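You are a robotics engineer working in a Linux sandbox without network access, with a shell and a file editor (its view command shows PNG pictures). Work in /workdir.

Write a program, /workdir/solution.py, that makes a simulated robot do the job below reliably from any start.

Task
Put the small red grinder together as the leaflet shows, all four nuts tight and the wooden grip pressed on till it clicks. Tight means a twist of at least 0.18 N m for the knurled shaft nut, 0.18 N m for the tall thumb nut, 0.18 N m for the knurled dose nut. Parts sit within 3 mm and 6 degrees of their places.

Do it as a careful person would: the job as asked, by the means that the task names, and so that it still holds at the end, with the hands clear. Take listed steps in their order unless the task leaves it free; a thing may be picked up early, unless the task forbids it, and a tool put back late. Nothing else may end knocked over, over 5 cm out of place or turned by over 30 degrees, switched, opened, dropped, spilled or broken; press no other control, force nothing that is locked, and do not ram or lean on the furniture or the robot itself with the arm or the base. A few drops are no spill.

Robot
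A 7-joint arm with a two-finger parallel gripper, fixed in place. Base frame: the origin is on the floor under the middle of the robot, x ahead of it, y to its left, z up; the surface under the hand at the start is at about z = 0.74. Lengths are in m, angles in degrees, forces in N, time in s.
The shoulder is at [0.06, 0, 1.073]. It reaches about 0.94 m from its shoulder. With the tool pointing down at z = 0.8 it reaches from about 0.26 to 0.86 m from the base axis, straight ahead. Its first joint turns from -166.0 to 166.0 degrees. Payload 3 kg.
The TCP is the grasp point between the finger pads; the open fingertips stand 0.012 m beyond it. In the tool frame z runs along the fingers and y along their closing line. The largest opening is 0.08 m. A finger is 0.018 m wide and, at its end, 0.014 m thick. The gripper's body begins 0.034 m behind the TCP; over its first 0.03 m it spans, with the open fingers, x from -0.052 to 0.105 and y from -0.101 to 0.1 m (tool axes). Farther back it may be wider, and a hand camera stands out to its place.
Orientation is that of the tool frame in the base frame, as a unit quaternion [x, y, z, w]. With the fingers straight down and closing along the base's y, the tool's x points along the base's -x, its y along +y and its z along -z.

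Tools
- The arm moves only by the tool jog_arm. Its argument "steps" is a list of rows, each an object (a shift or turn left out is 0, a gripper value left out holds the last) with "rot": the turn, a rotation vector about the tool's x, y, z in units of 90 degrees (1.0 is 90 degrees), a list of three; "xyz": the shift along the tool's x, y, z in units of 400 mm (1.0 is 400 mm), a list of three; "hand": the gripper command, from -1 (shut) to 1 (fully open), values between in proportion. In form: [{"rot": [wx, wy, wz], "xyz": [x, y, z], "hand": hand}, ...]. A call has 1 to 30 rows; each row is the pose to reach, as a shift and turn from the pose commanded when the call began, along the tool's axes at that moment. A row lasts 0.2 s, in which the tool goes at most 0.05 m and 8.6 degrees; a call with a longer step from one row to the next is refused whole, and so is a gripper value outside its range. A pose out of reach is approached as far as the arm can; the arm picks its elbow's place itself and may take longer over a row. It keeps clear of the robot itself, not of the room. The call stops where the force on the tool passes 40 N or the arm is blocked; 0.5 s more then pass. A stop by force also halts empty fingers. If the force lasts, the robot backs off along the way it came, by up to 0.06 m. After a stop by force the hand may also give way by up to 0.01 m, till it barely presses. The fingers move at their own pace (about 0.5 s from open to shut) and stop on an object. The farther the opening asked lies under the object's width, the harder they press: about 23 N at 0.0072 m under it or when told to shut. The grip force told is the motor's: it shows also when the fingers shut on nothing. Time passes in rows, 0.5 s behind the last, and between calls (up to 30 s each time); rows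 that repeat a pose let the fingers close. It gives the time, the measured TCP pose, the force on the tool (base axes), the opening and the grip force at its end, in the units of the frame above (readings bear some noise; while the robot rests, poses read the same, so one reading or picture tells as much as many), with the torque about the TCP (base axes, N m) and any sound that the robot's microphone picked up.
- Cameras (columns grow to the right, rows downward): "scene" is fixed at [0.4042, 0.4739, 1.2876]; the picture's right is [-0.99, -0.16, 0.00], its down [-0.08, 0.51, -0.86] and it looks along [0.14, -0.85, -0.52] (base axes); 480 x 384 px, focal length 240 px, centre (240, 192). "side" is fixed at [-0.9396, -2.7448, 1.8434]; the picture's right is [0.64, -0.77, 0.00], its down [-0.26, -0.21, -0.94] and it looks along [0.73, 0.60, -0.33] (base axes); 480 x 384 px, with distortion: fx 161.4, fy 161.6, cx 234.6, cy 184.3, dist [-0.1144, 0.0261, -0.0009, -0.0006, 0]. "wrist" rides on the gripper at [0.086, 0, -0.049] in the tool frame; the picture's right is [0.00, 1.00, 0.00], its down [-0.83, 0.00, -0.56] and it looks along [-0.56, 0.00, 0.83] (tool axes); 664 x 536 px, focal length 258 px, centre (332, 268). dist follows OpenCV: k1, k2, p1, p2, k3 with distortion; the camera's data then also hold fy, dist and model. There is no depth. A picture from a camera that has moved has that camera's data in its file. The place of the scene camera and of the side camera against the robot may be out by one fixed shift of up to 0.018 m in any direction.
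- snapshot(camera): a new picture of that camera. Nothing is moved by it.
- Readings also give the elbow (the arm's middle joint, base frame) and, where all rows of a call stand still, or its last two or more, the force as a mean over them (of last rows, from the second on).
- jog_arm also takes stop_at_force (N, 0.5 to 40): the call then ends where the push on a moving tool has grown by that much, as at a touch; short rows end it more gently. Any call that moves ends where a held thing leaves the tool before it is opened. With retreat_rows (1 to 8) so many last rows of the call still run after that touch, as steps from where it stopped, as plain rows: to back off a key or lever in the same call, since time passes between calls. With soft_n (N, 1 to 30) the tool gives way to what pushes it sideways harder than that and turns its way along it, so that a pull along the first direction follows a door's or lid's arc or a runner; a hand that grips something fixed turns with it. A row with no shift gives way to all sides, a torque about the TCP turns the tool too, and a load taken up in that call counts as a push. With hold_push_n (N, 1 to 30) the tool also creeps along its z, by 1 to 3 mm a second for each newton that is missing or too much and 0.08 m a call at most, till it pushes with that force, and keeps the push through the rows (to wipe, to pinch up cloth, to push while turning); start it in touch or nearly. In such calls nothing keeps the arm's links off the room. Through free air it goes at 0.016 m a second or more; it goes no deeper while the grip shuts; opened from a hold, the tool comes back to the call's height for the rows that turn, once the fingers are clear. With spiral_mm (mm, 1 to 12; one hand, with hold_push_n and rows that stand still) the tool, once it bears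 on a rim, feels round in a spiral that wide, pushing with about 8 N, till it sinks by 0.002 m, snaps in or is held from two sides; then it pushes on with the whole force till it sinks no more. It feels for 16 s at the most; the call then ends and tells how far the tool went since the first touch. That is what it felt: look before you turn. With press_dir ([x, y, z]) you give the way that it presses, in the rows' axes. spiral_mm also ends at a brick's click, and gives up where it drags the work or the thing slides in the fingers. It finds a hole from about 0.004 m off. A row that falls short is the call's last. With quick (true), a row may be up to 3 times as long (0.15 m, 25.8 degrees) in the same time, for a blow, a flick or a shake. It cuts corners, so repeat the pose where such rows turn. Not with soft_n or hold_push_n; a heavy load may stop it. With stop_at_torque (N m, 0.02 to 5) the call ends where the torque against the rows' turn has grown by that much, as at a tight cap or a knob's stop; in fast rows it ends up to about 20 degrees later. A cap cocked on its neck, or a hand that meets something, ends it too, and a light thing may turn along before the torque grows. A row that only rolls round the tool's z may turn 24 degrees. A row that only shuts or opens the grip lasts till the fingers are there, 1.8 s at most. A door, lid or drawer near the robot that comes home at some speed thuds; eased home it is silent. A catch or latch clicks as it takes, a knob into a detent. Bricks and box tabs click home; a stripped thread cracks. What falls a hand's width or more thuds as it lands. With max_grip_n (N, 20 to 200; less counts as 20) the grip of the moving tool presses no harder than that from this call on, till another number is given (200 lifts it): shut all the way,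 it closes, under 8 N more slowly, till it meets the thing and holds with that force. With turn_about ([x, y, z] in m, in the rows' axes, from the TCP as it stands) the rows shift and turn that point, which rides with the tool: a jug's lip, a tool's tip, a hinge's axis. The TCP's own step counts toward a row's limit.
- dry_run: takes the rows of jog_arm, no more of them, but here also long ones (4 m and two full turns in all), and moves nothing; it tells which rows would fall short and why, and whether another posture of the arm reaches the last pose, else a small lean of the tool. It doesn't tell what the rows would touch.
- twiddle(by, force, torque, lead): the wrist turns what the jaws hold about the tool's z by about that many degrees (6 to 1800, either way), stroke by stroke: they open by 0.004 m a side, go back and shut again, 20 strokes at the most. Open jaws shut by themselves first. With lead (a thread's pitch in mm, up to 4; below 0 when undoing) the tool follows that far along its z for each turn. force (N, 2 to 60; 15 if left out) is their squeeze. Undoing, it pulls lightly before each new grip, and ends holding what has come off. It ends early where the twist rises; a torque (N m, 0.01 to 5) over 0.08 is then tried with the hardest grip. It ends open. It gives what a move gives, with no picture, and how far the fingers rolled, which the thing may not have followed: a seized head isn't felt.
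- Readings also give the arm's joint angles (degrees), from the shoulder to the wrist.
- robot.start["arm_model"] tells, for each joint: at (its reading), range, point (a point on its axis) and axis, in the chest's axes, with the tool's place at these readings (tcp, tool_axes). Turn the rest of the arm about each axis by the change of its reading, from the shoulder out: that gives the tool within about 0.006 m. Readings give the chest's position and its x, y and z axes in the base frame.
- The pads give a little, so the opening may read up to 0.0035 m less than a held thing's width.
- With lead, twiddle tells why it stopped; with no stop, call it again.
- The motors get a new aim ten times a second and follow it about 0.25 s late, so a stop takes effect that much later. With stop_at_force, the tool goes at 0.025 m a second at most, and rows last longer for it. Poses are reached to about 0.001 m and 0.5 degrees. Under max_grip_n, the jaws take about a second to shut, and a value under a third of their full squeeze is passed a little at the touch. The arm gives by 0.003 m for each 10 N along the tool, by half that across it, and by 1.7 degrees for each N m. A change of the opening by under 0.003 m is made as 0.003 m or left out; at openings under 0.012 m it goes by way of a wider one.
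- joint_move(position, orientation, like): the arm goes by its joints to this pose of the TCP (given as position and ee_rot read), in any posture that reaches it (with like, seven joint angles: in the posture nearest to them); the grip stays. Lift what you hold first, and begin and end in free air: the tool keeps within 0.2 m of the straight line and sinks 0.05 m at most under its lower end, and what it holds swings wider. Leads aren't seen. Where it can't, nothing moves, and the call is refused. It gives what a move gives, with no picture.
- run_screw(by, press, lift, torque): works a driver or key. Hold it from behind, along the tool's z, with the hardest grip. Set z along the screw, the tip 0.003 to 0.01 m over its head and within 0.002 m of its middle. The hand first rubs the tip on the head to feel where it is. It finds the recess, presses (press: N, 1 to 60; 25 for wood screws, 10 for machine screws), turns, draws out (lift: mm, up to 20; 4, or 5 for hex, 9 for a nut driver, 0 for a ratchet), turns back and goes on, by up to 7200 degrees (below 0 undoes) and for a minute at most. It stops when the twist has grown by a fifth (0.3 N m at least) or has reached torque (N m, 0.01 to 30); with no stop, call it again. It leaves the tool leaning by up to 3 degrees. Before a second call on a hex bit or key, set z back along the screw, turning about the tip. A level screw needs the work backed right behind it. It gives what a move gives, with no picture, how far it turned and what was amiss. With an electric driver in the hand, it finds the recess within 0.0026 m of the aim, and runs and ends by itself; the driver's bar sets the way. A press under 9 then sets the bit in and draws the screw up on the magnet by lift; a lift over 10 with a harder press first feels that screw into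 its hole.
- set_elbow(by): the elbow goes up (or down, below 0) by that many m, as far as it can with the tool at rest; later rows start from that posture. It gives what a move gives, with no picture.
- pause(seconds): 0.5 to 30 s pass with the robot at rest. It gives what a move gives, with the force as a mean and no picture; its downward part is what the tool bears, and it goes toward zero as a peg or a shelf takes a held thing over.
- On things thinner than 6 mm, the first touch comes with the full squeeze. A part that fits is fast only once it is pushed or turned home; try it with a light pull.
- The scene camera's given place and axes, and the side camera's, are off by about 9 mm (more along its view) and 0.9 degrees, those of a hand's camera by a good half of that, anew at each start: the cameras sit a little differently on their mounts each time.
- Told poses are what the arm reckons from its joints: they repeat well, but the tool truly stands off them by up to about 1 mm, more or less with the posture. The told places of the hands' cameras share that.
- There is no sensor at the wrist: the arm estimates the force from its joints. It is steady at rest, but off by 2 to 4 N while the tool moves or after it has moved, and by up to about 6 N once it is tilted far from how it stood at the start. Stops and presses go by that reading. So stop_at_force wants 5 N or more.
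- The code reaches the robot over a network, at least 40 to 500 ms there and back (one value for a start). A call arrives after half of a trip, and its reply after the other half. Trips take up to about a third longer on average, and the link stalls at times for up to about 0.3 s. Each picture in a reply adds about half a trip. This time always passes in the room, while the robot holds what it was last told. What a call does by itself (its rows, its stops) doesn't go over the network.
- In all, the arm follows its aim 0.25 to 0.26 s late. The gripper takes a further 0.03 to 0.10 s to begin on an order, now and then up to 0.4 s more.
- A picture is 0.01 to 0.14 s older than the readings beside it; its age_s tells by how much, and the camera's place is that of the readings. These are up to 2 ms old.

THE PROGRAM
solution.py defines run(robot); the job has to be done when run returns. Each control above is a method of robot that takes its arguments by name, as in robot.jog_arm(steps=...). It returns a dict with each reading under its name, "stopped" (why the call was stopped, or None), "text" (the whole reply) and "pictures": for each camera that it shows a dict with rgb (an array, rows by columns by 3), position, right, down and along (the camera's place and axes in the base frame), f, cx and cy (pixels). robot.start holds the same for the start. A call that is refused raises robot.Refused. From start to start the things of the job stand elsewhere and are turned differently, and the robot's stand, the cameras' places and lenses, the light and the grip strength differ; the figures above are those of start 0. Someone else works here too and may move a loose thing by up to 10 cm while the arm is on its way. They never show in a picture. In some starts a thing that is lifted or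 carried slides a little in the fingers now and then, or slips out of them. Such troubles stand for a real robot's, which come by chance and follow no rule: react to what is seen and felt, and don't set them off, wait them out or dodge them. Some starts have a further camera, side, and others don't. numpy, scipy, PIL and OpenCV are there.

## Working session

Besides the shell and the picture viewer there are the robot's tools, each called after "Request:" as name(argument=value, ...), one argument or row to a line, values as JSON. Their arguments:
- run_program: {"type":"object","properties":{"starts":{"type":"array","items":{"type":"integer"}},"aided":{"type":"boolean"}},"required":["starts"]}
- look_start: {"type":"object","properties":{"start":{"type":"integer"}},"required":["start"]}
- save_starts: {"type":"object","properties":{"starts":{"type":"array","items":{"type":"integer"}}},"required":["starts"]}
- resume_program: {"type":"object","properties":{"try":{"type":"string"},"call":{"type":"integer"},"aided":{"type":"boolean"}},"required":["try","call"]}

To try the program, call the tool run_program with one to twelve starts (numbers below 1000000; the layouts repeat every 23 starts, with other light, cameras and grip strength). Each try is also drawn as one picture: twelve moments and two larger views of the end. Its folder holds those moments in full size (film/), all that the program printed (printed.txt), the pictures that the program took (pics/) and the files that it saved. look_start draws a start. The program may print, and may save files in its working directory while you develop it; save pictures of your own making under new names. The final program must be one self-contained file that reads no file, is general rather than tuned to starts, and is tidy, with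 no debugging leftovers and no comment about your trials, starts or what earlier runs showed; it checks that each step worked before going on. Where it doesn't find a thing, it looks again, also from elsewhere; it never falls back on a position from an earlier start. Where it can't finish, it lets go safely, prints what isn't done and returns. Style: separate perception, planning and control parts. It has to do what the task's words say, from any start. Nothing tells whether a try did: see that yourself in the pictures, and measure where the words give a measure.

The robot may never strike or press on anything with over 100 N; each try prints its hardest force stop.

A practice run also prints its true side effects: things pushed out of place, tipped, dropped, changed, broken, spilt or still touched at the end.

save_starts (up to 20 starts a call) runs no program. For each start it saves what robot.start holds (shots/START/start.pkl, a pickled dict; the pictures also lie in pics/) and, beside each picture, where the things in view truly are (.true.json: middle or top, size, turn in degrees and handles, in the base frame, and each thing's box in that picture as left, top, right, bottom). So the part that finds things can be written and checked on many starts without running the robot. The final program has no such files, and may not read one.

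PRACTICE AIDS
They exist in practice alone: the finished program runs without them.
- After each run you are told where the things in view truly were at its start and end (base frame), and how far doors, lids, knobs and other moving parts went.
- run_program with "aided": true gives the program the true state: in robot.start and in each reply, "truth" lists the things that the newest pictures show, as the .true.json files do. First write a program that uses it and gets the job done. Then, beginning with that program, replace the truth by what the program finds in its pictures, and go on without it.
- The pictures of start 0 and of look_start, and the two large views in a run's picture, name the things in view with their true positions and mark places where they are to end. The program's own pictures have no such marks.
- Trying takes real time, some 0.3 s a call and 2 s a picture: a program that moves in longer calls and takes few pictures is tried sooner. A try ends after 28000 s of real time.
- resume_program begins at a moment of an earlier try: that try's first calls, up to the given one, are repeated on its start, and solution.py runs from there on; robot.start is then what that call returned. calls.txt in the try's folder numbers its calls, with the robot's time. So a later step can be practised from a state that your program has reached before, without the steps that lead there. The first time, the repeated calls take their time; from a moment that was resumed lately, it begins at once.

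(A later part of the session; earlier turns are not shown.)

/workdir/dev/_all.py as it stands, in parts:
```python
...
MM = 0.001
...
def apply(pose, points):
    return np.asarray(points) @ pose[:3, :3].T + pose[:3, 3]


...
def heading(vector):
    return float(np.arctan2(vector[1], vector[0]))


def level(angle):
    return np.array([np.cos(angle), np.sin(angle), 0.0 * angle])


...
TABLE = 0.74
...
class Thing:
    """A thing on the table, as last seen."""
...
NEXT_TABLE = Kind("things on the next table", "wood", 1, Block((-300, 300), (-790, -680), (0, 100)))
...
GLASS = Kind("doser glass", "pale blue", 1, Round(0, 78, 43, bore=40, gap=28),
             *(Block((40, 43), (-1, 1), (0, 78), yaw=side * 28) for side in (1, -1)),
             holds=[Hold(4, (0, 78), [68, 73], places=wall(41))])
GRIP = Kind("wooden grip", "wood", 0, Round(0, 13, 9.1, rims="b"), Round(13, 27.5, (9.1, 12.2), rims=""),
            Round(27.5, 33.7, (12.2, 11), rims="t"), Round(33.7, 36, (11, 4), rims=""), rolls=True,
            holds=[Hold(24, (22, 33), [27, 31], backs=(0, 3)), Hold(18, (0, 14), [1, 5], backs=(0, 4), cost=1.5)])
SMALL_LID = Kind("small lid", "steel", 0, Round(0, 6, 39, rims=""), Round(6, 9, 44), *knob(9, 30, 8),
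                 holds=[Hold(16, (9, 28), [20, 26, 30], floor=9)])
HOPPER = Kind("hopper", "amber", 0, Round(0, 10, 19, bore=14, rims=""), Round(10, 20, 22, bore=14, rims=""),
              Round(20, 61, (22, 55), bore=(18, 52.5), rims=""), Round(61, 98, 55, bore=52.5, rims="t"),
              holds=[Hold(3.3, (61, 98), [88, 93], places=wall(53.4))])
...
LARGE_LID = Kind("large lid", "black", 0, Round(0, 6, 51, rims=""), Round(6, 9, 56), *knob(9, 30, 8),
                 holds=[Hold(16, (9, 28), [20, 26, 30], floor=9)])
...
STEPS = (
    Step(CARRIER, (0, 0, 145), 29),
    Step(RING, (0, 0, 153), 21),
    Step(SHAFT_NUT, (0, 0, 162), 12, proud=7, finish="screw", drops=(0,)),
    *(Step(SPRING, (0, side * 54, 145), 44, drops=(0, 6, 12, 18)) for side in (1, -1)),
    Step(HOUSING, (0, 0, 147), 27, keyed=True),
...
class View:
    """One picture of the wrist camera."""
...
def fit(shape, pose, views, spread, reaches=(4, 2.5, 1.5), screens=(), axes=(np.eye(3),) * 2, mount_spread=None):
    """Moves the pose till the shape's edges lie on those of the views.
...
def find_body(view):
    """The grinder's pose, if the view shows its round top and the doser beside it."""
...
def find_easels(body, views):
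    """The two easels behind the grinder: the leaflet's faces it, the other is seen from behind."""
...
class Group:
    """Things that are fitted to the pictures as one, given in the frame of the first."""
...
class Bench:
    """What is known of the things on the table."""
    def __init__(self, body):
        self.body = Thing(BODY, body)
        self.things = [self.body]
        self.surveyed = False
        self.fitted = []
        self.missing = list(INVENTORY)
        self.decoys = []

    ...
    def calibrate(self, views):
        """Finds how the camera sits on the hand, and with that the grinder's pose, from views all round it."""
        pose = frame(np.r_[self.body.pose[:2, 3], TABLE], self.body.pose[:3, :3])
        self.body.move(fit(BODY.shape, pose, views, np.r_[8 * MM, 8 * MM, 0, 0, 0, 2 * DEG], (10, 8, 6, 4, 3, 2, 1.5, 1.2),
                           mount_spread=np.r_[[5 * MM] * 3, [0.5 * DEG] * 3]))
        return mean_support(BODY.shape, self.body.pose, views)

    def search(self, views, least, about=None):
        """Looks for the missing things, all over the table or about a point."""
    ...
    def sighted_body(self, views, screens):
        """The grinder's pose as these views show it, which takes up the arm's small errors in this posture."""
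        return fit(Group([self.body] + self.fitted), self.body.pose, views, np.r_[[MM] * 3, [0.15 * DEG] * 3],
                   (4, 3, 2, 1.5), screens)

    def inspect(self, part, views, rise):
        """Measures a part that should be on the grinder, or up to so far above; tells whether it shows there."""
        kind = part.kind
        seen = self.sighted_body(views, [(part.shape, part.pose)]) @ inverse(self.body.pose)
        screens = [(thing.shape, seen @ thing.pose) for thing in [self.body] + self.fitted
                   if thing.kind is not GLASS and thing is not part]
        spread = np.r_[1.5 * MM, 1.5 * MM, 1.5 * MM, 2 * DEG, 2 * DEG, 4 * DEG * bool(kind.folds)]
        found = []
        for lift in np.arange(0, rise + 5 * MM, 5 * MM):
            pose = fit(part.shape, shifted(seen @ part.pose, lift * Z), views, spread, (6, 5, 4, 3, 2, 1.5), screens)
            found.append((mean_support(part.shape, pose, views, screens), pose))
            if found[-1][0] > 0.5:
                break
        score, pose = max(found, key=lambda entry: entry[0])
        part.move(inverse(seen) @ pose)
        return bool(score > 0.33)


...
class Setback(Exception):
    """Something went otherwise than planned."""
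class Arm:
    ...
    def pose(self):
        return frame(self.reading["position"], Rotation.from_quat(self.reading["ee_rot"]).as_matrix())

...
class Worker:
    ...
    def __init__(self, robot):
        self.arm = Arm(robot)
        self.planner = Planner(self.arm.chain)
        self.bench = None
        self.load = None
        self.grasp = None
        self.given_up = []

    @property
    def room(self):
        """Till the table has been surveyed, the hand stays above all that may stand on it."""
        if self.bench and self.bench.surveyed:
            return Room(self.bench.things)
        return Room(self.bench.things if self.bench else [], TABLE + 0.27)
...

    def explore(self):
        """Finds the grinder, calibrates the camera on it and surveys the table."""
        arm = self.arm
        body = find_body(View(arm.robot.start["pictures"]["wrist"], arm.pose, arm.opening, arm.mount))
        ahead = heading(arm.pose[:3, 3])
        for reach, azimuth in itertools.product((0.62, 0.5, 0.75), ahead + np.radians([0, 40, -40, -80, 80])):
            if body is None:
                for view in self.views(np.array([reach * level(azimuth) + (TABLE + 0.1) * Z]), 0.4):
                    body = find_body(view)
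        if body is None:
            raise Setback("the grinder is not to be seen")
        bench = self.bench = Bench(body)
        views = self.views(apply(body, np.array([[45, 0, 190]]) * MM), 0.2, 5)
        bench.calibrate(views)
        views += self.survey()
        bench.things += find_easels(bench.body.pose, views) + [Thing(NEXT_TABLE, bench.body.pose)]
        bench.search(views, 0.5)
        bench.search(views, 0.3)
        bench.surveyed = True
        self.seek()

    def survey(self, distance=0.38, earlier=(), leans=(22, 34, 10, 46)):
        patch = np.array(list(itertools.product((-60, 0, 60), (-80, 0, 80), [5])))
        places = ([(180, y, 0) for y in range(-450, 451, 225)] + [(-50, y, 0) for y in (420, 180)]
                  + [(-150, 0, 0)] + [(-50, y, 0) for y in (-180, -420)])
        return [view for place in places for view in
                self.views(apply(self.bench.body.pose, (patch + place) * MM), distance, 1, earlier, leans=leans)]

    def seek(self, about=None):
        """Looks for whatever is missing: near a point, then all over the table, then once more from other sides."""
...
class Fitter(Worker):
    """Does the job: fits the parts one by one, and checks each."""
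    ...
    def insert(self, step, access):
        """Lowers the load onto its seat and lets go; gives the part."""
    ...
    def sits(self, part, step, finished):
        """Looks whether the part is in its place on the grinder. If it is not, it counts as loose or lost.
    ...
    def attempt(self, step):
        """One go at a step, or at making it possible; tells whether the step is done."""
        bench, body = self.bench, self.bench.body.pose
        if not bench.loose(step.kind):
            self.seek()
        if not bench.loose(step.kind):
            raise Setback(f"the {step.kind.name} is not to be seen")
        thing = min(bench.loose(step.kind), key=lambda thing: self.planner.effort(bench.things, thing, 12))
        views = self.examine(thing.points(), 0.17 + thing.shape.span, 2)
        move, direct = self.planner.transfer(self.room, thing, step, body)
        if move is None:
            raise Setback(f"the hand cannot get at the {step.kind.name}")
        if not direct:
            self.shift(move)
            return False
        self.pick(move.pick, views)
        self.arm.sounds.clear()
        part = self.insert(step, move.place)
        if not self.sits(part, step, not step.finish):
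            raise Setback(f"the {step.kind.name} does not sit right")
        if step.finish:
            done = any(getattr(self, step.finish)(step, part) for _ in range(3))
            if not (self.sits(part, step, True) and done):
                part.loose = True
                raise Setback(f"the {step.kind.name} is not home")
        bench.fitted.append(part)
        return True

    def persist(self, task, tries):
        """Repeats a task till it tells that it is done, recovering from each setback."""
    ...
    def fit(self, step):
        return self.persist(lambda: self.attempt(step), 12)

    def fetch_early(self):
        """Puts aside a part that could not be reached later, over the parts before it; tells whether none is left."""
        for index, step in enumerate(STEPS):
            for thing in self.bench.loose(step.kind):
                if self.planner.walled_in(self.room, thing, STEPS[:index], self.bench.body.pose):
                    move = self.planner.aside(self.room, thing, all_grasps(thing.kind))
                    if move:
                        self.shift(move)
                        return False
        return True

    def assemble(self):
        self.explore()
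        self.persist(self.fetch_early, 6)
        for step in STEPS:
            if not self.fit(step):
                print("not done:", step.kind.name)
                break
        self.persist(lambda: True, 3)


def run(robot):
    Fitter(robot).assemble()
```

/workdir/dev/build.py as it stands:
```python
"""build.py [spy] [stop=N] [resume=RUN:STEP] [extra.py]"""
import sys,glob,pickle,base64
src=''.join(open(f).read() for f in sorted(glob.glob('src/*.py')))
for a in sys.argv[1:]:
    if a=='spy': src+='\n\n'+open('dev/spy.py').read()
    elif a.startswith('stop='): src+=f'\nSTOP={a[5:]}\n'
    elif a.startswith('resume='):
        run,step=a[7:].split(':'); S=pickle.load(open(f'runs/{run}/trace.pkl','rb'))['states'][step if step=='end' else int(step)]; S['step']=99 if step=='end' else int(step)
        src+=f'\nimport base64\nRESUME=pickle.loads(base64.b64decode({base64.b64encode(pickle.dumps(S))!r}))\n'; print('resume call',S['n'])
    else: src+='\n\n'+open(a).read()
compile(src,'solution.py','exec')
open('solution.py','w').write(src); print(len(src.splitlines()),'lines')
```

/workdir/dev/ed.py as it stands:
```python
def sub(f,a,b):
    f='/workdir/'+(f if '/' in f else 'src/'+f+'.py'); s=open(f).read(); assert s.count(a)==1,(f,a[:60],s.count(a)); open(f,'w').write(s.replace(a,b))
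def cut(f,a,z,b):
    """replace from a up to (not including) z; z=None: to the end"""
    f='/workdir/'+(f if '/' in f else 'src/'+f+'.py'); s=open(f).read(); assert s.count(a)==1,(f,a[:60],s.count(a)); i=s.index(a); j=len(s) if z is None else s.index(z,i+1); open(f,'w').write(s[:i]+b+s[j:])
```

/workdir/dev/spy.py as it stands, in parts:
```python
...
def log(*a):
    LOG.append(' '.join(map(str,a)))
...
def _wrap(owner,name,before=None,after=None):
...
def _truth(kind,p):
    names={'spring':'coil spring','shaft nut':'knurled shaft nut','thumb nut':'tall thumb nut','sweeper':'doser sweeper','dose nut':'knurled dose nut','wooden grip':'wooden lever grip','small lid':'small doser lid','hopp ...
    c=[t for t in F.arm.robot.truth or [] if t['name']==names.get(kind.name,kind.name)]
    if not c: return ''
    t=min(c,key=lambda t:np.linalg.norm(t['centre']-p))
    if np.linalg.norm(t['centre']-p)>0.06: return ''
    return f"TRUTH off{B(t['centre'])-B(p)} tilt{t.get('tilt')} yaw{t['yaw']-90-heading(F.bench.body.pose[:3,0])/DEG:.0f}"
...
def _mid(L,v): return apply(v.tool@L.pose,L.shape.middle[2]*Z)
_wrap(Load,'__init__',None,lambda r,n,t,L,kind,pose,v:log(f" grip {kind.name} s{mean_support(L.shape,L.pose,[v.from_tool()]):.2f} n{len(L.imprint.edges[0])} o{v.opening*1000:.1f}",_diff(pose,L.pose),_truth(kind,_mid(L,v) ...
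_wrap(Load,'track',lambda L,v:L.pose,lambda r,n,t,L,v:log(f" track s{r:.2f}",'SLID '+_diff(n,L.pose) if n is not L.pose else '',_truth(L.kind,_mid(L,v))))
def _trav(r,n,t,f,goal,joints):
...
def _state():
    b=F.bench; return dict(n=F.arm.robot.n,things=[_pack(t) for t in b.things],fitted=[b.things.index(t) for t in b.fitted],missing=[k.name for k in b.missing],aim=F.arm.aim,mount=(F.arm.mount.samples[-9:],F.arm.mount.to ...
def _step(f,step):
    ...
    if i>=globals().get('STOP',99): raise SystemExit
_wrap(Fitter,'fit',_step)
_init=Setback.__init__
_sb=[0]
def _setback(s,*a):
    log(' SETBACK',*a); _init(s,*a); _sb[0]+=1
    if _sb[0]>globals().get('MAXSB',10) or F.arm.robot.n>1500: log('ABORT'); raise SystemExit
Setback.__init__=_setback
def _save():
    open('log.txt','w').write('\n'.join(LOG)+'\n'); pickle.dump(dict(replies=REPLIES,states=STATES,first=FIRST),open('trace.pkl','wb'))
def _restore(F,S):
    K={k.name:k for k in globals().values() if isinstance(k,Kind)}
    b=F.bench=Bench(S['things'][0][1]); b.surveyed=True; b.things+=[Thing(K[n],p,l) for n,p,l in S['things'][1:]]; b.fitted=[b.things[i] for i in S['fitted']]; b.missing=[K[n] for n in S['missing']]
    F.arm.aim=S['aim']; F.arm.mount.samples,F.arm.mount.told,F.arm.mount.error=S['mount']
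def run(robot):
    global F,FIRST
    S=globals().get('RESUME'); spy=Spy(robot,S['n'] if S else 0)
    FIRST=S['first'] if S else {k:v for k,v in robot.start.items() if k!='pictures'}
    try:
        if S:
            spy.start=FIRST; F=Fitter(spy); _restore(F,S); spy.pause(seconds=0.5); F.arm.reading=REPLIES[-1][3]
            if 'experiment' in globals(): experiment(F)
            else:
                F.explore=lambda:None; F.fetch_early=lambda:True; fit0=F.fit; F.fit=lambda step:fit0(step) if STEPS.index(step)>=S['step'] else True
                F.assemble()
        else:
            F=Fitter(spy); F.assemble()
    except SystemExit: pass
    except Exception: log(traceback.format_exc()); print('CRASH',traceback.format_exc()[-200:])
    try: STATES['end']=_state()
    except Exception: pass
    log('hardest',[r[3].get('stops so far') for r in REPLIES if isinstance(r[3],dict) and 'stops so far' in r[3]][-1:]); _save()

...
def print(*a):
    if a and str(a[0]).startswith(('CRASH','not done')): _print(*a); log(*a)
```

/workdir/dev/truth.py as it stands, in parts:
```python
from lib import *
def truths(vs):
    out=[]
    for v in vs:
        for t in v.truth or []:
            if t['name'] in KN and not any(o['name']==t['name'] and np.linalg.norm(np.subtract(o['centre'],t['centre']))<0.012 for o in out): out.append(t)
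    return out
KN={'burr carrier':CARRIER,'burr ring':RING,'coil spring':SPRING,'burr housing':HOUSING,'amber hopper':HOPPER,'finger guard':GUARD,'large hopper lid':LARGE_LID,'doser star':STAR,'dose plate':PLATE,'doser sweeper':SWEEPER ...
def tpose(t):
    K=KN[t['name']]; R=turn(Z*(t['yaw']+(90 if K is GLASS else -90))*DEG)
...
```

```bash
cd /workdir && cat runs/014_start*/log.txt runs/01[0-3]*/log.txt | grep '^ inspect' | sed -E 's/^ inspect (.*) s(-?[0-9.]+) d.*/\1|\2/' | python3 -c "
import sys,collections
D=collections.defaultdict(list)
for l in sys.stdin:
    a,b=l.strip().split('|'); D[a].append(float(b))
for k,v in D.items(): print(k,sorted(v))"; grep -h 'calib' runs/014_start*/log.txt | cut -c1-150; grep -A14 'left the tool' runs/014_start*/log.txt | grep -v snap | cut -c1-250 | head -20;  grep -h 'dose nut' runs/014_start3/log.txt runs/014_start2/log.txt runs/014_start1/log.txt | cut -c1-150
```

```text
 calib s0.71 n5 body [ 526.5 -286.6  740. ] 134.81543892127522 mount [ 1.9  0.3 -1.8] [-0.1  0.2 -0.1]
 calib s0.67 n5 body [499.2 456.  740. ] -135.9583767393446 mount [  4.5  -1.5 -12.6] [ 0.  -0.3  0. ]
 calib s0.68 n5 body [357.5 455.3 740. ] -135.3805728448062 mount [ 1.5  1.3 -1.1] [ 0.  -0.1  0.4]
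 calib s0.70 n5 body [624.9 169.8 740. ] -179.89638574827438 mount [-3.9  1.1  3.7] [-0.1  0.  -0. ]
 calib s0.66 n5 body [429.  454.9 740. ] -135.03344963939625 mount [-3.4  3.4 -4.3] [ 0.2  0.3 -0.6]
 calib s0.70 n5 body [428.4 455.6 740. ] -135.4250289444176 mount [2.1 1.4 1.5] [-0.2 -0.   0.3]
 calib s0.68 n5 body [725.   19.6 740. ] 179.81190635052874 mount [-3.1  3.5 -9.3] [ 0.  -0.6  0.3]
 calib s0.69 n5 body [625.2 119.6 740. ] 179.68268237793924 mount [-2.4  0.  -8. ] [-0.4 -0.1 -0.5]
runs/014_start1/log.txt:  #562 jog_[22] t1580 [ 96.7  45.  201.3] l0 F[-0.4  0.  -0.4] o0.0 g14 q[ 30   8  12 129  -3  43 -28] heard: thud stopped in row 21: the held thing left the tool; the commanded pose is now the measured one
runs/014_start1/log.txt- SETBACK the dose nut has slipped
runs/014_start1/log.txt-  #563 jog_[3] t1582 [154.3  87.7 200.8] l0 F[-1.1  0.7  0. ] o0.0 g14 q[ 26   0  10 139   0  40 -44]
runs/014_start1/log.txt-  #566 jog_[18] t1589 [ -1.4  80.5 251.2] l0 F[-1.   1.7 -1.1] o0.0 g15 q[  20   21   21  104   -9   57 -156]
runs/014_start1/log.txt-  #569 jog_[10] t1594 [ 77.9 184.7 194.9] l24 F[-0.9 -0.3 -0.8] o0.0 g15 q[  10   21   13  111   19   61 -129]
runs/014_start1/log.txt-  #570 jog_[2] t1595 [ 78.2 184.5 154.6] l24 F[ 0.9  0.  -0.7] o0.0 g14 q[  10   25   13  112   19   57 -130]
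runs/014_start1/log.txt- search 0.5 0s found ['dose nut[ 59 124   9]'] missing []
runs/014_start1/log.txt-  #573 jog_[4] t1599 [ 50.1 158.2 142.3] l1 F[-1.2 -0.1  0. ] o0.0 g14 q[  25   23    6  117   -4   40 -106]
runs/014_start1/log.txt-  #576 jog_[30] t1608 [ 62.2 119.9 201.7] l12 F[-0.6 -0.4 -0.5] o0.0 g14 q[ 42  17 -11 116  18  53  59]
runs/014_start1/log.txt-  #577 jog_[2] t1609 [ 62.3 120.6 146.2] l12 F[ 0.1 -1.4  0.1] o0.0 g14 q[ 41  22 -10 118  21  46  56]
 search 0.5 12s found ['grounds tray[149 155   8]', 'large lid[-50 208  15]', 'hopper[  93 -142   49]', 'doser glass[-45 442  39]', 'small lid[208 462
== step 11 dose nut (call 614)
 plan 0s dose nut direct 0.3 [c0.2 lean5 w28 o41 at[186.7 353.9   9.7] q[-24  23  -2 146  -3  16 -13]] -> [c0.0 lean5 w28 o41 at[112.   0. 162.] q[ 21
 confirm dose nut True s1.18 n3 d[-0.   0.1  0.1] r[ 0.2 -0.1 -0. ] TRUTH off[-0.3 -0.3 -0.4] tilt0 yaw-64
 grip dose nut s0.76 n122 o27.0 d[-0.2 -0.2 -0.2] r[0. 0. 0.] TRUTH off[ 0.8  0.3 -0.6] tilt0 yaw-64
 inspect dose nut s0.78 d[-0.2  0.1  0.7] r[ 0.1 -0.  -0. ] TRUTH off[ 0.1 -0.5 -0.7] tilt0 yaw-25
 inspect dose nut s0.77 d[ 0.1 -0.   0.1] r[-0.  -0.2 -0. ] TRUTH off[-0.2 -0.4 -0.1] tilt0 yaw-16
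 search 0.5 11s found ['grounds tray[223 206   8]', 'large lid[-87 187  15]', 'hopper[ -93 -127   49]', 'doser glass[-61 341  40]', 'small lid[ 93 479
== step 11 dose nut (call 525)
 plan 0s dose nut direct 1.3 [c1.1 lean10 w28 o41 at[240.6 -59.8   8.7] q[ 70  18   6 158  11  14  14]] -> [c0.2 lean10 w28 o41 at[112.   0. 162.] q[ 
 confirm dose nut True s1.21 n3 d[-0.1 -0.5  0.7] r[ 0.  -0.1  0. ] TRUTH off[0.3 0.1 0.3] tilt0 yaw50
 grip dose nut s0.68 n111 o27.1 d[-0.1 -0.  -0.1] r[-0.  0. -0.] TRUTH off[ 0.5 -0.4  0.2] tilt0 yaw50
 inspect dose nut s0.79 d[0.2 0.2 0.4] r[0.3 0.  0. ] TRUTH off[-0.6 -0.3 -0.4] tilt0 yaw75
 inspect dose nut s0.80 d[0.2 0.1 0.2] r[ 0.3 -0.5 -0. ] TRUTH off[-0.5 -0.1 -0.2] tilt0 yaw68
 search 0.5 13s found ['grounds tray[200 186   8]', 'large lid[-79 164  15]', 'hopper[   7 -146   50]', 'doser glass[-64 284  39]', 'small lid[119 382
== step 11 dose nut (call 544)
 confirm dose nut True s1.13 n2 d[2.7 1.4 0.5] r[-0.1  0.2 -0. ] TRUTH off[ 0.  -0.2 -0.4] tilt0 yaw-128
 plan 0s dose nut direct 0.0 [c0.0 lean0 w28 o41 at[156.9 477.2   9.4] q[  0  46   0  99   0  35 -50]] -> [c0.0 lean0 w28 o41 at[112.  -0. 162.] q[ 46
 confirm dose nut True s1.13 n3 d[-0.5 -1.   0.9] r[-0.   0.1  0. ] TRUTH off[ 0.3  0.1 -0.6] tilt0 yaw-128
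 grip dose nut s0.78 n116 o27.4 d[-0.3  0.5 -0.2] r[0.  0.1 0. ] TRUTH off[ 1.2  0.1 -0.8] tilt0 yaw-128
 SETBACK the dose nut has slipped
 search 0.5 0s found ['dose nut[ 59 124   9]'] missing []
 plan 0s dose nut direct 0.3 [c0.2 lean10 w28 o41 at[ 58.  124.1   9.7] q[  28   39    4  113   11   33 -128]] -> [c0.1 lean10 w28 o41 at[112.  -0. 16
 confirm dose nut True s1.13 n3 d[ 1.  -0.2  0.7] r[ 0.1 -0.2 -0. ] TRUTH off[ 0.5 -0.2 -1. ] tilt0 yaw-65
 grip dose nut s0.67 n113 o27.0 d[0.1 0.5 0.3] r[ 0.   0.1 -0. ] TRUTH off[ 0.3 -0.2 -0.7] tilt0 yaw-65
 inspect dose nut s0.75 d[0.2 0.4 0.4] r[ 0.3  0.2 -0. ] 
 inspect dose nut s0.74 d[ 0.1 -0.1  0.3] r[-0.2  1.   0. ] Traceback (most recent call last):
  File "<string>", line 5, in <module>
    a,b=l.strip().split('|'); D[a].append(float(b))
    ^^^
ValueError: not enough values to unpack (expected 2, got 1)
```

```bash
cd /workdir && cat runs/014_start*/log.txt runs/01[0-3]*/log.txt | grep '^ inspect' | python3 -c "
import sys,collections,re
D=collections.defaultdict(list)
for l in sys.stdin:
    m=re.match(r' inspect (.*?) s(-?[0-9.]+) ',l)
    if m: D[m[1]].append(float(m[2]))
for k,v in D.items(): print(k,len(v),sorted(v)[:6],max(v))"
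python3 - <<'E'
import sys; sys.path.insert(0,'dev')
from ed import *
cut('h_hand','    def explore(self):','    def survey(','''    def explore(self):
        """Finds the grinder, calibrates the camera on it and surveys the table; tells whether the grinder was seen."""
        self.bench, self.arm.mount.error = None, np.eye(4)
        lookout = next(self.lookouts)
        views = [self.first_view] if lookout is None else self.views(lookout[None], 0.4)
        body = find_body(views[0]) if views else None
        if body is None:
            return False
        bench = self.bench = Bench(body)
        views = self.views(apply(body, np.array([[45, 0, 190]]) * MM), 0.2, 5)
        if bench.calibrate(views) < 0.5:
            raise Setback("the grinder does not show clearly")
        views += self.survey()
        bench.things += find_easels(bench.body.pose, views) + [Thing(NEXT_TABLE, bench.body.pose)]
        bench.search(views, 0.5)
        bench.search(views, 0.3)
        bench.surveyed = True
        return True

''')
sub('h_hand','''        self.given_up = []

''','''        self.given_up = []
        self.first_view = View(robot.start["pictures"]["wrist"], self.arm.pose, self.arm.opening, self.arm.mount)
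        azimuths = heading(self.arm.pose[:3, 3]) + np.radians([0, 40, -40, -80, 80])
        self.lookouts = itertools.cycle([None] + [reach * level(azimuth) + (TABLE + 0.1) * Z
                                                  for reach in (0.62, 0.5, 0.75) for azimuth in azimuths])

''')
cut('i_job','    def assemble(self):','def run(robot)','''    def still_sits(self, step):
        """Looks at a fitted part once more, and fits it anew if it has been disturbed."""
        part = self.bench.fitted.get(step)
        if part and not self.sits(part, step, True):
            del self.bench.fitted[step]
        return step in self.bench.fitted or self.attempt(step)

    def assemble(self):
        """Gives the steps that are not done."""
        if not self.persist(self.explore, 20):
            return STEPS
        self.persist(self.fetch_early, 6)
        if all(self.fit(step) for step in STEPS):
            for step in STEPS:
                if step.kind in OUTERMOST:
                    self.persist(functools.partial(self.still_sits, step), 4)
        self.persist(lambda: True, 3)
        return [step for step in STEPS if step not in self.bench.fitted]


''')
cut('i_job','def run(robot)',None,'''def run(robot):
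    for step in Fitter(robot).assemble():
        print(f"not done: the {step.kind.name} is not fitted")
''')
sub('i_job','bench.fitted.append(part)','bench.fitted[step] = part')
sub('i_job','''        for index, step in enumerate(STEPS):
            for thing in self.bench.loose''','''        self.seek()
        for index, step in enumerate(STEPS):
            for thing in self.bench.loose''')
sub('d_know','self.fitted = []','self.fitted = {}')
sub('d_know','Group([self.body] + self.fitted)','Group([self.body, *self.fitted.values()])')
sub('d_know','for thing in [self.body] + self.fitted','for thing in (self.body, *self.fitted.values())')
open('src/b_kit.py','a').write('''

# The parts that stay in sight and that later work might disturb.
OUTERMOST = (GLASS, GRIP, SMALL_LID, HOPPER, LARGE_LID)
''')
sub('dev/spy.py',"fitted=[b.things.index(t) for t in b.fitted]","fitted=[b.things.index(t) for t in b.fitted.values()]")
sub('dev/spy.py',"b.fitted=[b.things[i] for i in S['fitted']]","b.fitted={s:b.things[i] for s,i in zip(STEPS,S['fitted'])}")
sub('dev/lib.py',"b.fitted=[b.things[i] for i in S['fitted']]","b.fitted={s:b.things[i] for s,i in zip(STEPS,S['fitted'])}")
sub('dev/spy.py',"spy.start=FIRST; F=Fitter(spy)","spy.start=dict(FIRST,pictures=robot.start.get('pictures') or {'wrist':dict(f=258,cx=332,cy=268,rgb=np.zeros((536,664,3)),right=X,down=Y,along=Z,position=Z)}); F=Fitter(spy)")
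sub('dev/spy.py',"F.explore=lambda:None;","F.explore=lambda:True;")
sub('dev/spy.py',"""                F.assemble()
        else:
            F=Fitter(spy); F.assemble()""","""                [print('not done',s.kind.name) for s in F.assemble()[:1]]
        else:
            F=Fitter(spy); [print('not done',s.kind.name) for s in F.assemble()[:1]]""")
sub('dev/spy.py',"_wrap(Fitter,'fit',_step)","_wrap(Fitter,'fit',_step)\n_wrap(Fitter,'still_sits',lambda f,s:log('== step 19 recheck',s.kind.name))")
sub('dev/spy.py',"""_truth(kind,_mid(L,v))))
_wrap(Load,'track'""","""_truth(kind,_mid(L,v))) or LOADS.append((F.arm.robot.n,kind.name,pose,L.pose)))
_wrap(Load,'track'""")
sub('dev/spy.py',"LOG=[];","LOG=[]; LOADS=[];")
sub('dev/spy.py',"states=STATES,first=FIRST)","states=STATES,first=FIRST,loads=LOADS)")
sub('dev/spy.py',"globals().get('MAXSB',10) or F.arm.robot.n>1500","globals().get('MAXSB',12) or F.arm.robot.n>1700")
E
python3 dev/build.py spy; python3 -m pyflakes dev/_all.py 2>&1 | head
```

```text
burr carrier 8 [0.45, 0.45, 0.46, 0.48, 0.49, 0.5] 0.54
burr ring 8 [0.64, 0.66, 0.66, 0.68, 0.69, 0.71] 0.73
shaft nut 16 [0.52, 0.55, 0.58, 0.58, 0.58, 0.59] 0.72
spring 18 [0.12, 0.54, 0.54, 0.56, 0.56, 0.57] 0.65
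burr housing 232 [0.43, 0.43, 0.43, 0.43, 0.44, 0.48] 0.75
thumb nut 14 [0.3, 0.37, 0.63, 0.69, 0.74, 0.74] 0.81
doser star 4 [0.55, 0.57, 0.58, 0.65] 0.65
dose plate 4 [0.66, 0.7, 0.72, 0.74] 0.74
sweeper 14 [0.45, 0.46, 0.68, 0.69, 0.72, 0.72] 0.76
dose nut 7 [0.71, 0.74, 0.75, 0.77, 0.78, 0.79] 0.8
doser glass 4 [0.68, 0.7, 0.72, 0.74] 0.74
wooden grip 7 [0.53, 0.55, 0.66, 0.66, 0.67, 0.69] 0.72
small lid 4 [0.67, 0.72, 0.74, 0.79] 0.79
hopper 4 [0.59, 0.6, 0.64, 0.65] 0.65
finger guard 6 [0.47, 0.55, 0.71, 0.75, 0.76, 0.77] 0.77
large lid 4 [0.74, 0.77, 0.79, 0.81] 0.81
grounds tray 10 [0.64, 0.66, 0.69, 0.69, 0.7, 0.72] 0.76
2365 lines
python3.13: No module named pyflakes
```

Request:
run_program(
  starts=[23,25,27,28,29,30,31,32,33,34],
  aided=true,
)

```text
start 23: the program ran to its end; ended at 2426 s after 967 calls; force stops 0; side effects: none; picture: runs/015_start23/film.png
truly, at the start (base frame, m): burr carrier middle [0.608, -0.125, 0.747], turned 149.0 degrees; burr ring middle [0.589, 0.141, 0.744], turned 45.0 degrees; coil spring middle [0.636, -0.221, 0.747], turned 136.0 degrees; coil spring middle [0.673, 0.119, 0.747], turned -70.0 degrees; burr housing middle [0.786, 0.099, 0.765], turned -153.0 degrees; amber hopper middle [0.663, -0.304, 0.789], turned -133.0 degrees; finger guard middle [0.83, -0.152, 0.778], turned -142.0 degrees; large hopper lid middle [0.498, -0.509, 0.755], turned 138.0 degrees; doser star middle [0.447, -0.035, 0.75], turned 35.0 degrees; dose plate middle [0.332, -0.395, 0.747], turned -131.0 degrees; doser sweeper middle [0.143, -0.379, 0.746], turned -155.0 degrees; doser glass middle [0.322, -0.661, 0.779], turned 105.0 degrees; small doser lid middle [0.058, -0.482, 0.755], turned -107.0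 degrees; grounds tray middle [0.258, -0.302, 0.748], turned -132.0 degrees; knurled shaft nut middle [0.788, -0.249, 0.747], turned 52.0 degrees; tall thumb nut middle [0.562, -0.184, 0.752], turned 13.0 degrees
truly, at the end (base frame, m): coil spring middle [0.566, -0.248, 0.896], turned -119.0 degrees; coil spring middle [0.489, -0.325, 0.896], turned 50.0 degrees; burr housing middle [0.527, -0.287, 0.912], turned -135.0 degrees; amber hopper middle [0.527, -0.287, 0.973], turned -89.0 degrees; large hopper lid middle [0.527, -0.286, 1.031], turned -137.0 degrees; dose plate middle [0.448, -0.207, 0.867], turned -7.0 degrees; doser glass middle [0.447, -0.206, 0.879], turned -135.0 degrees; small doser lid middle [0.448, -0.208, 0.927], turned -73.0 degrees; grounds tray middle [0.43, -0.19, 0.764], turned 45.0 degrees; tall thumb nut middle [0.565, -0.248, 0.932], turned 117.0 degrees; tall thumb nut middle [0.489, -0.324, 0.932], turned 68.0 degrees; wooden lever grip middle [0.384, -0.271, 0.849], turned -126.0 degrees

start 25: the program ran to its end; ended at 2255 s after 953 calls; force stops 0; side effects: none; picture: runs/015_start25/film.png
truly, at the start (base frame, m): burr carrier middle [0.465, 0.543, 0.747], turned -65.0 degrees; burr ring middle [0.179, 0.741, 0.744], turned 167.0 degrees; coil spring middle [0.11, 0.554, 0.751], turned -53.0 degrees; coil spring middle [0.039, 0.564, 0.751], turned 145.0 degrees; burr housing middle [0.066, 0.78, 0.765], turned 52.0 degrees; amber hopper middle [0.333, 0.612, 0.789], turned -111.0 degrees; finger guard middle [0.211, 0.531, 0.778], turned 122.0 degrees; large hopper lid middle [0.551, 0.386, 0.755], turned 54.0 degrees; doser star middle [0.413, 0.324, 0.75], turned -8.0 degrees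; dose plate middle [0.503, 0.222, 0.747], turned 162.0 degrees; doser sweeper middle [0.562, 0.177, 0.746], turned 44.0 degrees; doser glass middle [0.638, 0.259, 0.779], turned -113.0 degrees; small doser lid middle [0.629, 0.051, 0.755], turned 68.0 degrees; grounds tray middle [0.345, 0.152, 0.748], turned -127.0 degrees; knurled shaft nut middle [0.16, 0.586, 0.747], turned 160.0 degrees; tall thumb nut middle [0.282, 0.707, 0.753], turned -1.0 degrees
truly, at the end (base frame, m): burr carrier middle [0.357, 0.457, 0.892], turned -167.0 degrees; coil spring middle [0.395, 0.419, 0.896], turned 100.0 degrees; burr housing middle [0.358, 0.456, 0.912], turned -45.0 degrees; amber hopper middle [0.358, 0.455, 0.973], turned -86.0 degrees; large hopper lid middle [0.357, 0.455, 1.031], turned 8.0 degrees; doser star middle [0.278, 0.377, 0.85], turned -164.0 degrees; dose plate middle [0.278, 0.377, 0.867], turned -53.0 degrees; doser glass middle [0.277, 0.375, 0.879], turned -45.0 degrees; small doser lid middle [0.279, 0.377, 0.927], turned 82.0 degrees; grounds tray middle [0.261, 0.359, 0.764], turned -45.0 degrees; tall thumb nut middle [0.395, 0.418, 0.932], turned 14.0 degrees; tall thumb nut middle [0.319, 0.494, 0.932], turned 113.0 degrees; wooden lever grip middle [0.341, 0.313, 0.849], turned -33.0 degrees

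start 27: the program ran to its end; ended at 2200 s after 805 calls; force stops 0; side effects: none; picture: runs/015_start27/film.png
truly, at the start (base frame, m): burr carrier middle [0.294, 0.535, 0.747], turned -133.0 degrees; burr ring middle [-0.055, 0.674, 0.744], turned -1.0 degrees; coil spring middle [0.165, 0.703, 0.751], turned 121.0 degrees; coil spring middle [0.221, 0.734, 0.751], turned 178.0 degrees; burr housing middle [0.18, 0.605, 0.765], turned -117.0 degrees; amber hopper middle [0.494, 0.578, 0.789], turned 104.0 degrees; finger guard middle [0.4, 0.686, 0.778], turned -53.0 degrees; large hopper lid middle [0.568, 0.347, 0.755], turned 36.0 degrees; doser star middle [0.477, 0.279, 0.75], turned -45.0 degrees; dose plate middle [0.619, 0.226, 0.747], turned -61.0 degrees; doser sweeper middle [0.523, 0.164, 0.746], turned 65.0 degrees; doser glass middle [0.726, 0.175, 0.779], turned 137.0 degrees; small doser lid middle [0.675, 0.0, 0.755], turned 33.0 degrees; grounds tray middle [0.41, 0.194, 0.748], turned -47.0 degrees; knurled shaft nut middle [0.302, 0.74, 0.747], turned 37.0 degrees; tall thumb nut middle [0.015, 0.62, 0.753], turned 174.0 degrees
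truly, at the end (base frame, m): coil spring middle [0.466, 0.418, 0.896], turned 153.0 degrees; burr housing middle [0.428, 0.456, 0.912], turned -45.0 degrees; amber hopper middle [0.429, 0.457, 0.973], turned 160.0 degrees; large hopper lid middle [0.429, 0.457, 1.031], turned -8.0 degrees; doser star middle [0.349, 0.377, 0.85], turned 130.0 degrees; dose plate middle [0.349, 0.378, 0.867], turned 55.0 degrees; doser glass middle [0.347, 0.376, 0.879], turned -43.0 degrees; small doser lid middle [0.349, 0.377, 0.927], turned 88.0 degrees; grounds tray middle [0.332, 0.359, 0.764], turned 135.0 degrees; tall thumb nut middle [0.466, 0.418, 0.932], turned 3.0 degrees; tall thumb nut middle [0.389, 0.494, 0.932], turned 112.0 degrees; wooden lever grip middle [0.412, 0.313, 0.849], turned -2.0 degrees

start 28: the program ran to its end; ended at 491 s after 284 calls; force stops 0; side effects: none; picture: runs/015_start28/film.png
truly, at the start (base frame, m): burr carrier middle [0.208, 0.34, 0.747], turned -10.0 degrees; burr ring middle [0.52, 0.561, 0.744], turned 136.0 degrees; coil spring middle [0.088, 0.813, 0.751], turned 177.0 degrees; burr housing middle [0.157, 0.7, 0.765], turned 94.0 degrees; amber hopper middle [0.349, 0.554, 0.79], turned 141.0 degrees; finger guard middle [0.381, 0.74, 0.778], turned -5.0 degrees; large hopper lid middle [0.592, 0.374, 0.755], turned 152.0 degrees; doser star middle [0.502, 0.255, 0.75], turned -62.0 degrees; dose plate middle [0.566, 0.18, 0.747], turned -56.0 degrees; doser sweeper middle [0.825, 0.221, 0.746], turned -70.0 degrees; doser glass middle [0.725, 0.277, 0.779], turned 148.0 degrees; small doser lid middle [0.691, 0.022, 0.755], turned -140.0 degrees; grounds tray middle [0.435, 0.15, 0.748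], turned -45.0 degrees; knurled shaft nut middle [-0.053, 0.694, 0.747], turned 3.0 degrees; tall thumb nut middle [0.047, 0.655, 0.753], turned 40.0 degrees; tall thumb nut middle [0.212, 0.51, 0.753], turned 134.0 degrees
truly, at the end (base frame, m): burr carrier middle [0.427, 0.455, 0.892], turned -35.0 degrees; burr ring middle [0.52, 0.561, 0.744], turned 136.0 degrees; coil spring middle [0.088, 0.813, 0.751], turned 177.0 degrees; coil spring middle [0.08, 0.416, 0.751], turned -71.0 degrees; burr housing middle [0.157, 0.7, 0.765], turned 94.0 degrees; amber hopper middle [0.349, 0.554, 0.79], turned 141.0 degrees; finger guard middle [0.381, 0.74, 0.778], turned -5.0 degrees; large hopper lid middle [0.592, 0.374, 0.755], turned 152.0 degrees; doser star middle [0.502, 0.255, 0.75], turned -62.0 degrees; dose plate middle [0.566, 0.18, 0.747], turned -56.0 degrees; doser glass middle [0.725, 0.277, 0.779], turned 148.0 degrees; small doser lid middle [0.691, 0.022, 0.755], turned -140.0 degrees; grounds tray middle [0.435, 0.15, 0.748], turned -45.0 degrees; knurled shaft nut middle [-0.053, 0.694, 0.747], turned 3.0 degrees; tall thumb nut middle [0.047, 0.655, 0.753], turned 40.0 degrees; tall thumb nut middle [0.212, 0.51, 0.753], turned 134.0 degrees
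not done burr ring

start 29: the program ran to its end; ended at 2679 s after 1022 calls; force stops 0; side effects: none; picture: runs/015_start29/film.png
truly, at the start (base frame, m): burr carrier middle [0.482, 0.058, 0.747], turned 43.0 degrees; burr ring middle [0.519, 0.474, 0.744], turned -26.0 degrees; coil spring middle [0.574, 0.364, 0.751], turned -16.0 degrees; coil spring middle [0.71, 0.181, 0.751], turned -145.0 degrees; burr housing middle [0.778, 0.457, 0.765], turned -179.0 degrees; amber hopper middle [0.811, 0.161, 0.789], turned -2.0 degrees; finger guard middle [0.792, 0.321, 0.778], turned 42.0 degrees; large hopper lid middle [0.867, -0.014, 0.755], turned 104.0 degrees; doser star middle [0.672, -0.137, 0.75], turned -63.0 degrees; dose plate middle [0.471, -0.255, 0.747], turned -6.0 degrees; doser sweeper middle [0.778, -0.125, 0.746], turned -161.0 degrees; doser glass middle [0.765, -0.296, 0.779], turned 137.0 degrees; small doser lid middle [0.565, -0.308, 0.755], turned 6.0 degrees; grounds tray middle [0.532, -0.145, 0.748], turned -101.0 degrees; knurled shaft nut middle [0.689, 0.265, 0.747], turned 117.0 degrees; tall thumb nut middle [0.511, 0.444, 0.755], turned -45.0 degrees
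truly, at the end (base frame, m): burr housing middle [0.725, 0.02, 0.912], turned -91.0 degrees; amber hopper middle [0.726, 0.02, 0.973], turned 9.0 degrees; large hopper lid middle [0.726, 0.02, 1.031], turned -26.0 degrees; doser star middle [0.613, 0.02, 0.85], turned -150.0 degrees; dose plate middle [0.613, 0.019, 0.867], turned 147.0 degrees; doser glass middle [0.611, 0.02, 0.879], turned -90.0 degrees; small doser lid middle [0.614, 0.019, 0.927], turned 41.0 degrees; grounds tray middle [0.588, 0.02, 0.764], turned -90.0 degrees; tall thumb nut middle [0.725, -0.034, 0.932], turned -84.0 degrees; tall thumb nut middle [0.725, 0.074, 0.932], turned 72.0 degrees; wooden lever grip middle [0.613, -0.07, 0.849], turned -84.0 degrees

start 30: the program ran to its end; ended at 1379 s after 456 calls; force stops 0; side effects: none; picture: runs/015_start30/film.png
truly, at the start (base frame, m): burr carrier middle [0.571, 0.487, 0.747], turned 19.0 degrees; burr ring middle [0.792, 0.369, 0.744], turned 167.0 degrees; coil spring middle [0.353, 0.307, 0.751], turned 141.0 degrees; coil spring middle [0.479, 0.328, 0.751], turned 173.0 degrees; burr housing middle [0.487, 0.625, 0.765], turned 140.0 degrees; amber hopper middle [0.655, 0.32, 0.792], turned -90.0 degrees; finger guard middle [0.771, 0.181, 0.778], turned -88.0 degrees; large hopper lid middle [0.68, -0.032, 0.755], turned -27.0 degrees; doser star middle [0.537, -0.02, 0.75], turned -85.0 degrees; dose plate middle [0.611, -0.358, 0.747], turned -8.0 degrees; doser sweeper middle [0.563, -0.224, 0.746], turned -9.0 degrees; doser glass middle [0.699, -0.186, 0.779], turned 124.0 degrees; small doser lid middle [0.51, -0.397, 0.755], turned 4.0 degrees; grounds tray middle [0.424, -0.073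, 0.748], turned -88.0 degrees; knurled shaft nut middle [0.803, 0.296, 0.747], turned -126.0 degrees; tall thumb nut middle [0.717, 0.415, 0.753], turned -61.0 degrees
truly, at the end (base frame, m): burr housing middle [0.626, 0.12, 0.912], turned -90.0 degrees; amber hopper middle [0.655, 0.32, 0.792], turned -90.0 degrees; finger guard middle [0.771, 0.181, 0.778], turned -88.0 degrees; doser star middle [0.487, 0.14, 0.85], turned 68.0 degrees; doser glass middle [0.699, -0.186, 0.779], turned 124.0 degrees; grounds tray middle [0.424, -0.073, 0.748], turned -88.0 degrees; knurled dose nut middle [0.387, -0.255, 0.749], turned 41.0 degrees; wooden lever grip middle [0.629, 0.411, 0.751], turned -153.0 degrees; leaflet middle [0.951, 0.24, 0.873], turned 90.0 degrees
not done doser star

start 31: the program ran to its end; ended at 2569 s after 930 calls; force stops 0; side effects: none; picture: runs/015_start31/film.png
truly, at the start (base frame, m): burr carrier middle [0.299, 0.773, 0.747], turned -10.0 degrees; burr ring middle [-0.074, 0.627, 0.744], turned -40.0 degrees; coil spring middle [0.304, 0.516, 0.751], turned -101.0 degrees; coil spring middle [0.447, 0.661, 0.751], turned -170.0 degrees; burr housing middle [0.199, 0.693, 0.765], turned 23.0 degrees; amber hopper middle [0.367, 0.605, 0.79], turned 34.0 degrees; finger guard middle [0.227, 0.496, 0.778], turned -117.0 degrees; large hopper lid middle [0.661, 0.29, 0.755], turned -147.0 degrees; doser star middle [0.546, 0.525, 0.75], turned -47.0 degrees; dose plate middle [0.629, -0.033, 0.747], turned -128.0 degrees; doser sweeper middle [0.598, 0.172, 0.746], turned -3.0 degrees; doser glass middle [0.705, 0.103, 0.779], turned 163.0 degrees; small doser lid middle [0.537, 0.066, 0.755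], turned -65.0 degrees; grounds tray middle [0.414, 0.215, 0.748], turned -52.0 degrees; knurled shaft nut middle [0.156, 0.583, 0.747], turned 43.0 degrees; tall thumb nut middle [0.179, 0.362, 0.751], turned 27.0 degrees
truly, at the end (base frame, m): burr housing middle [0.428, 0.456, 0.912], turned -45.0 degrees; amber hopper middle [0.429, 0.456, 0.973], turned 50.0 degrees; large hopper lid middle [0.429, 0.456, 1.031], turned -121.0 degrees; dose plate middle [0.349, 0.377, 0.867], turned 39.0 degrees; doser glass middle [0.347, 0.375, 0.879], turned -44.0 degrees; small doser lid middle [0.349, 0.376, 0.927], turned -19.0 degrees; grounds tray middle [0.332, 0.359, 0.768], turned -45.0 degrees; tall thumb nut middle [0.466, 0.418, 0.932], turned 27.0 degrees; wooden lever grip middle [0.412, 0.313, 0.849], turned -57.0 degrees

start 32: the program ran to its end; ended at 2412 s after 929 calls; force stops 0; side effects: none; picture: runs/015_start32/film.png
truly, at the start (base frame, m): burr carrier middle [0.257, 0.364, 0.747], turned 60.0 degrees; burr ring middle [0.418, 0.581, 0.744], turned 33.0 degrees; coil spring middle [0.385, 0.644, 0.751], turned -159.0 degrees; coil spring middle [0.536, 0.604, 0.751], turned -165.0 degrees; burr housing middle [0.436, 0.738, 0.765], turned -88.0 degrees; amber hopper middle [0.466, 0.399, 0.789], turned -61.0 degrees; finger guard middle [0.622, 0.688, 0.778], turned -61.0 degrees; large hopper lid middle [0.478, 0.08, 0.755], turned -1.0 degrees; doser star middle [0.639, 0.228, 0.75], turned 170.0 degrees; dose plate middle [0.388, -0.041, 0.747], turned 172.0 degrees; doser glass middle [0.528, -0.143, 0.779], turned 27.0 degrees; small doser lid middle [0.332, -0.2, 0.755], turned -142.0 degrees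; grounds tray middle [0.3, 0.106, 0.748], turned -89.0 degrees; knurled shaft nut middle [0.279, 0.736, 0.747], turned 1.0 degrees; tall thumb nut middle [0.211, 0.196, 0.753], turned 177.0 degrees; tall thumb nut middle [0.217, 0.455, 0.753], turned 73.0 degrees
truly, at the end (base frame, m): burr housing middle [0.475, 0.27, 0.912], turned -91.0 degrees; amber hopper middle [0.475, 0.27, 0.973], turned -112.0 degrees; finger guard middle [0.475, 0.27, 0.975], turned -11.0 degrees; large hopper lid middle [0.475, 0.27, 1.031], turned 47.0 degrees; doser glass middle [0.361, 0.27, 0.879], turned -91.0 degrees; small doser lid middle [0.363, 0.27, 0.927], turned -52.0 degrees; grounds tray middle [0.299, 0.106, 0.748], turned -89.0 degrees; tall thumb nut middle [0.475, 0.216, 0.932], turned -56.0 degrees
truly, parts that move: brown carton front top flap turns from 90 (shut) to 0 (open) degrees: 0 at the start, 0 to 0 on the way, 0 at the end; brown carton left top flap turns from 90 (shut) to 0 (open) degrees: 0 at the start, 0 to 0 on the way, 0 at the end; brown carton back top flap turns from 90 (shut) to 0 (open) degrees: 0 at the start, 0 to 0 on the way, 0 at the end

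start 33: the program ran to its end; ended at 2281 s after 857 calls; force stops 0; side effects: none; picture: runs/015_start33/film.png
truly, at the start (base frame, m): burr carrier middle [0.582, 0.559, 0.747], turned 109.0 degrees; burr ring middle [0.35, 0.412, 0.744], turned 155.0 degrees; coil spring middle [0.451, 0.45, 0.751], turned 72.0 degrees; coil spring middle [0.121, 0.557, 0.751], turned 94.0 degrees; burr housing middle [0.363, 0.804, 0.765], turned -115.0 degrees; amber hopper middle [0.478, 0.659, 0.789], turned -160.0 degrees; finger guard middle [0.194, 0.596, 0.778], turned -113.0 degrees; large hopper lid middle [0.757, 0.287, 0.755], turned 8.0 degrees; doser star middle [0.353, 0.269, 0.75], turned 15.0 degrees; dose plate middle [0.672, 0.182, 0.747], turned 108.0 degrees; doser sweeper middle [0.779, 0.092, 0.746], turned 121.0 degrees; doser glass middle [0.86, 0.136, 0.779], turned -35.0 degrees; small doser lid middle [0.757, -0.065, 0.755], turned -125.0 degrees; grounds tray middle [0.523, 0.142, 0.748], turned 118.0 degrees; knurled shaft nut middle [0.407, 0.472, 0.747], turned 114.0 degrees; tall thumb nut middle [0.353, 0.534, 0.753], turned -1.0 degrees
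truly, at the end (base frame, m): coil spring middle [0.531, 0.424, 0.896], turned -153.0 degrees; coil spring middle [0.608, 0.348, 0.896], turned 27.0 degrees; burr housing middle [0.57, 0.385, 0.912], turned -45.0 degrees; amber hopper middle [0.57, 0.386, 0.973], turned 176.0 degrees; large hopper lid middle [0.57, 0.386, 1.031], turned -58.0 degrees; dose plate middle [0.49, 0.306, 0.867], turned -167.0 degrees; doser glass middle [0.488, 0.304, 0.879], turned -46.0 degrees; small doser lid middle [0.49, 0.306, 0.927], turned -81.0 degrees; grounds tray middle [0.473, 0.288, 0.764], turned 135.0 degrees; tall thumb nut middle [0.531, 0.424, 0.932], turned 113.0 degrees; tall thumb nut middle [0.607, 0.347, 0.932], turned -33.0 degrees; wooden lever grip middle [0.554, 0.243, 0.849], turned -40.0 degrees
not done hopper

start 34: the program ran to its end; ended at 638 s after 308 calls; force stops 0; side effects: none; picture: runs/015_start34/film.png
truly, at the start (base frame, m): burr carrier middle [0.187, 0.731, 0.747], turned 160.0 degrees; burr ring middle [0.108, 0.655, 0.744], turned 96.0 degrees; coil spring middle [0.204, 0.374, 0.751], turned 118.0 degrees; coil spring middle [0.205, 0.662, 0.751], turned 59.0 degrees; burr housing middle [0.025, 0.784, 0.765], turned 48.0 degrees; amber hopper middle [0.375, 0.666, 0.789], turned 134.0 degrees; finger guard middle [0.269, 0.802, 0.778], turned 93.0 degrees; large hopper lid middle [0.627, 0.387, 0.755], turned -26.0 degrees; doser star middle [0.288, 0.227, 0.75], turned -98.0 degrees; dose plate middle [0.577, 0.218, 0.747], turned 43.0 degrees; doser sweeper middle [0.57, 0.126, 0.746], turned -136.0 degrees; doser glass middle [0.77, 0.168, 0.779], turned 54.0 degrees; small doser lid middle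 [0.611, 0.043, 0.755], turned -109.0 degrees; grounds tray middle [0.447, 0.27, 0.748], turned -49.0 degrees; knurled shaft nut middle [-0.02, 0.537, 0.747], turned 17.0 degrees; tall thumb nut middle [0.252, 0.529, 0.753], turned -119.0 degrees
truly, at the end (base frame, m): burr ring middle [0.428, 0.456, 0.897], turned 51.0 degrees; burr housing middle [0.281, 0.751, 0.776], turned -173.0 degrees; amber hopper middle [0.375, 0.666, 0.789], turned 134.0 degrees; finger guard middle [0.4, 0.809, 0.779], turned 125.0 degrees; large hopper lid middle [0.627, 0.387, 0.755], turned -26.0 degrees; doser star middle [0.288, 0.227, 0.75], turned -98.0 degrees; dose plate middle [0.577, 0.218, 0.747], turned 43.0 degrees; doser sweeper middle [0.57, 0.126, 0.746], turned -136.0 degrees; doser glass middle [0.77, 0.168, 0.779], turned 54.0 degrees; small doser lid middle [0.611, 0.043, 0.755], turned -109.0 degrees; grounds tray middle [0.447, 0.27, 0.748], turned -49.0 degrees; knurled shaft nut middle [0.428, 0.456, 0.909], turned -53.0 degrees; tall thumb nut middle [0.252, 0.529, 0.753], turned -119.0 degrees; tall thumb nut middle [0.204, 0.476, 0.753], turned -65.0 degrees; knurled dose nut middle [0.42, 0.129, 0.749], turned 46.0 degrees; wooden lever grip middle [-0.001, 0.647, 0.751], turned 119.0 degrees
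not done burr housing
```

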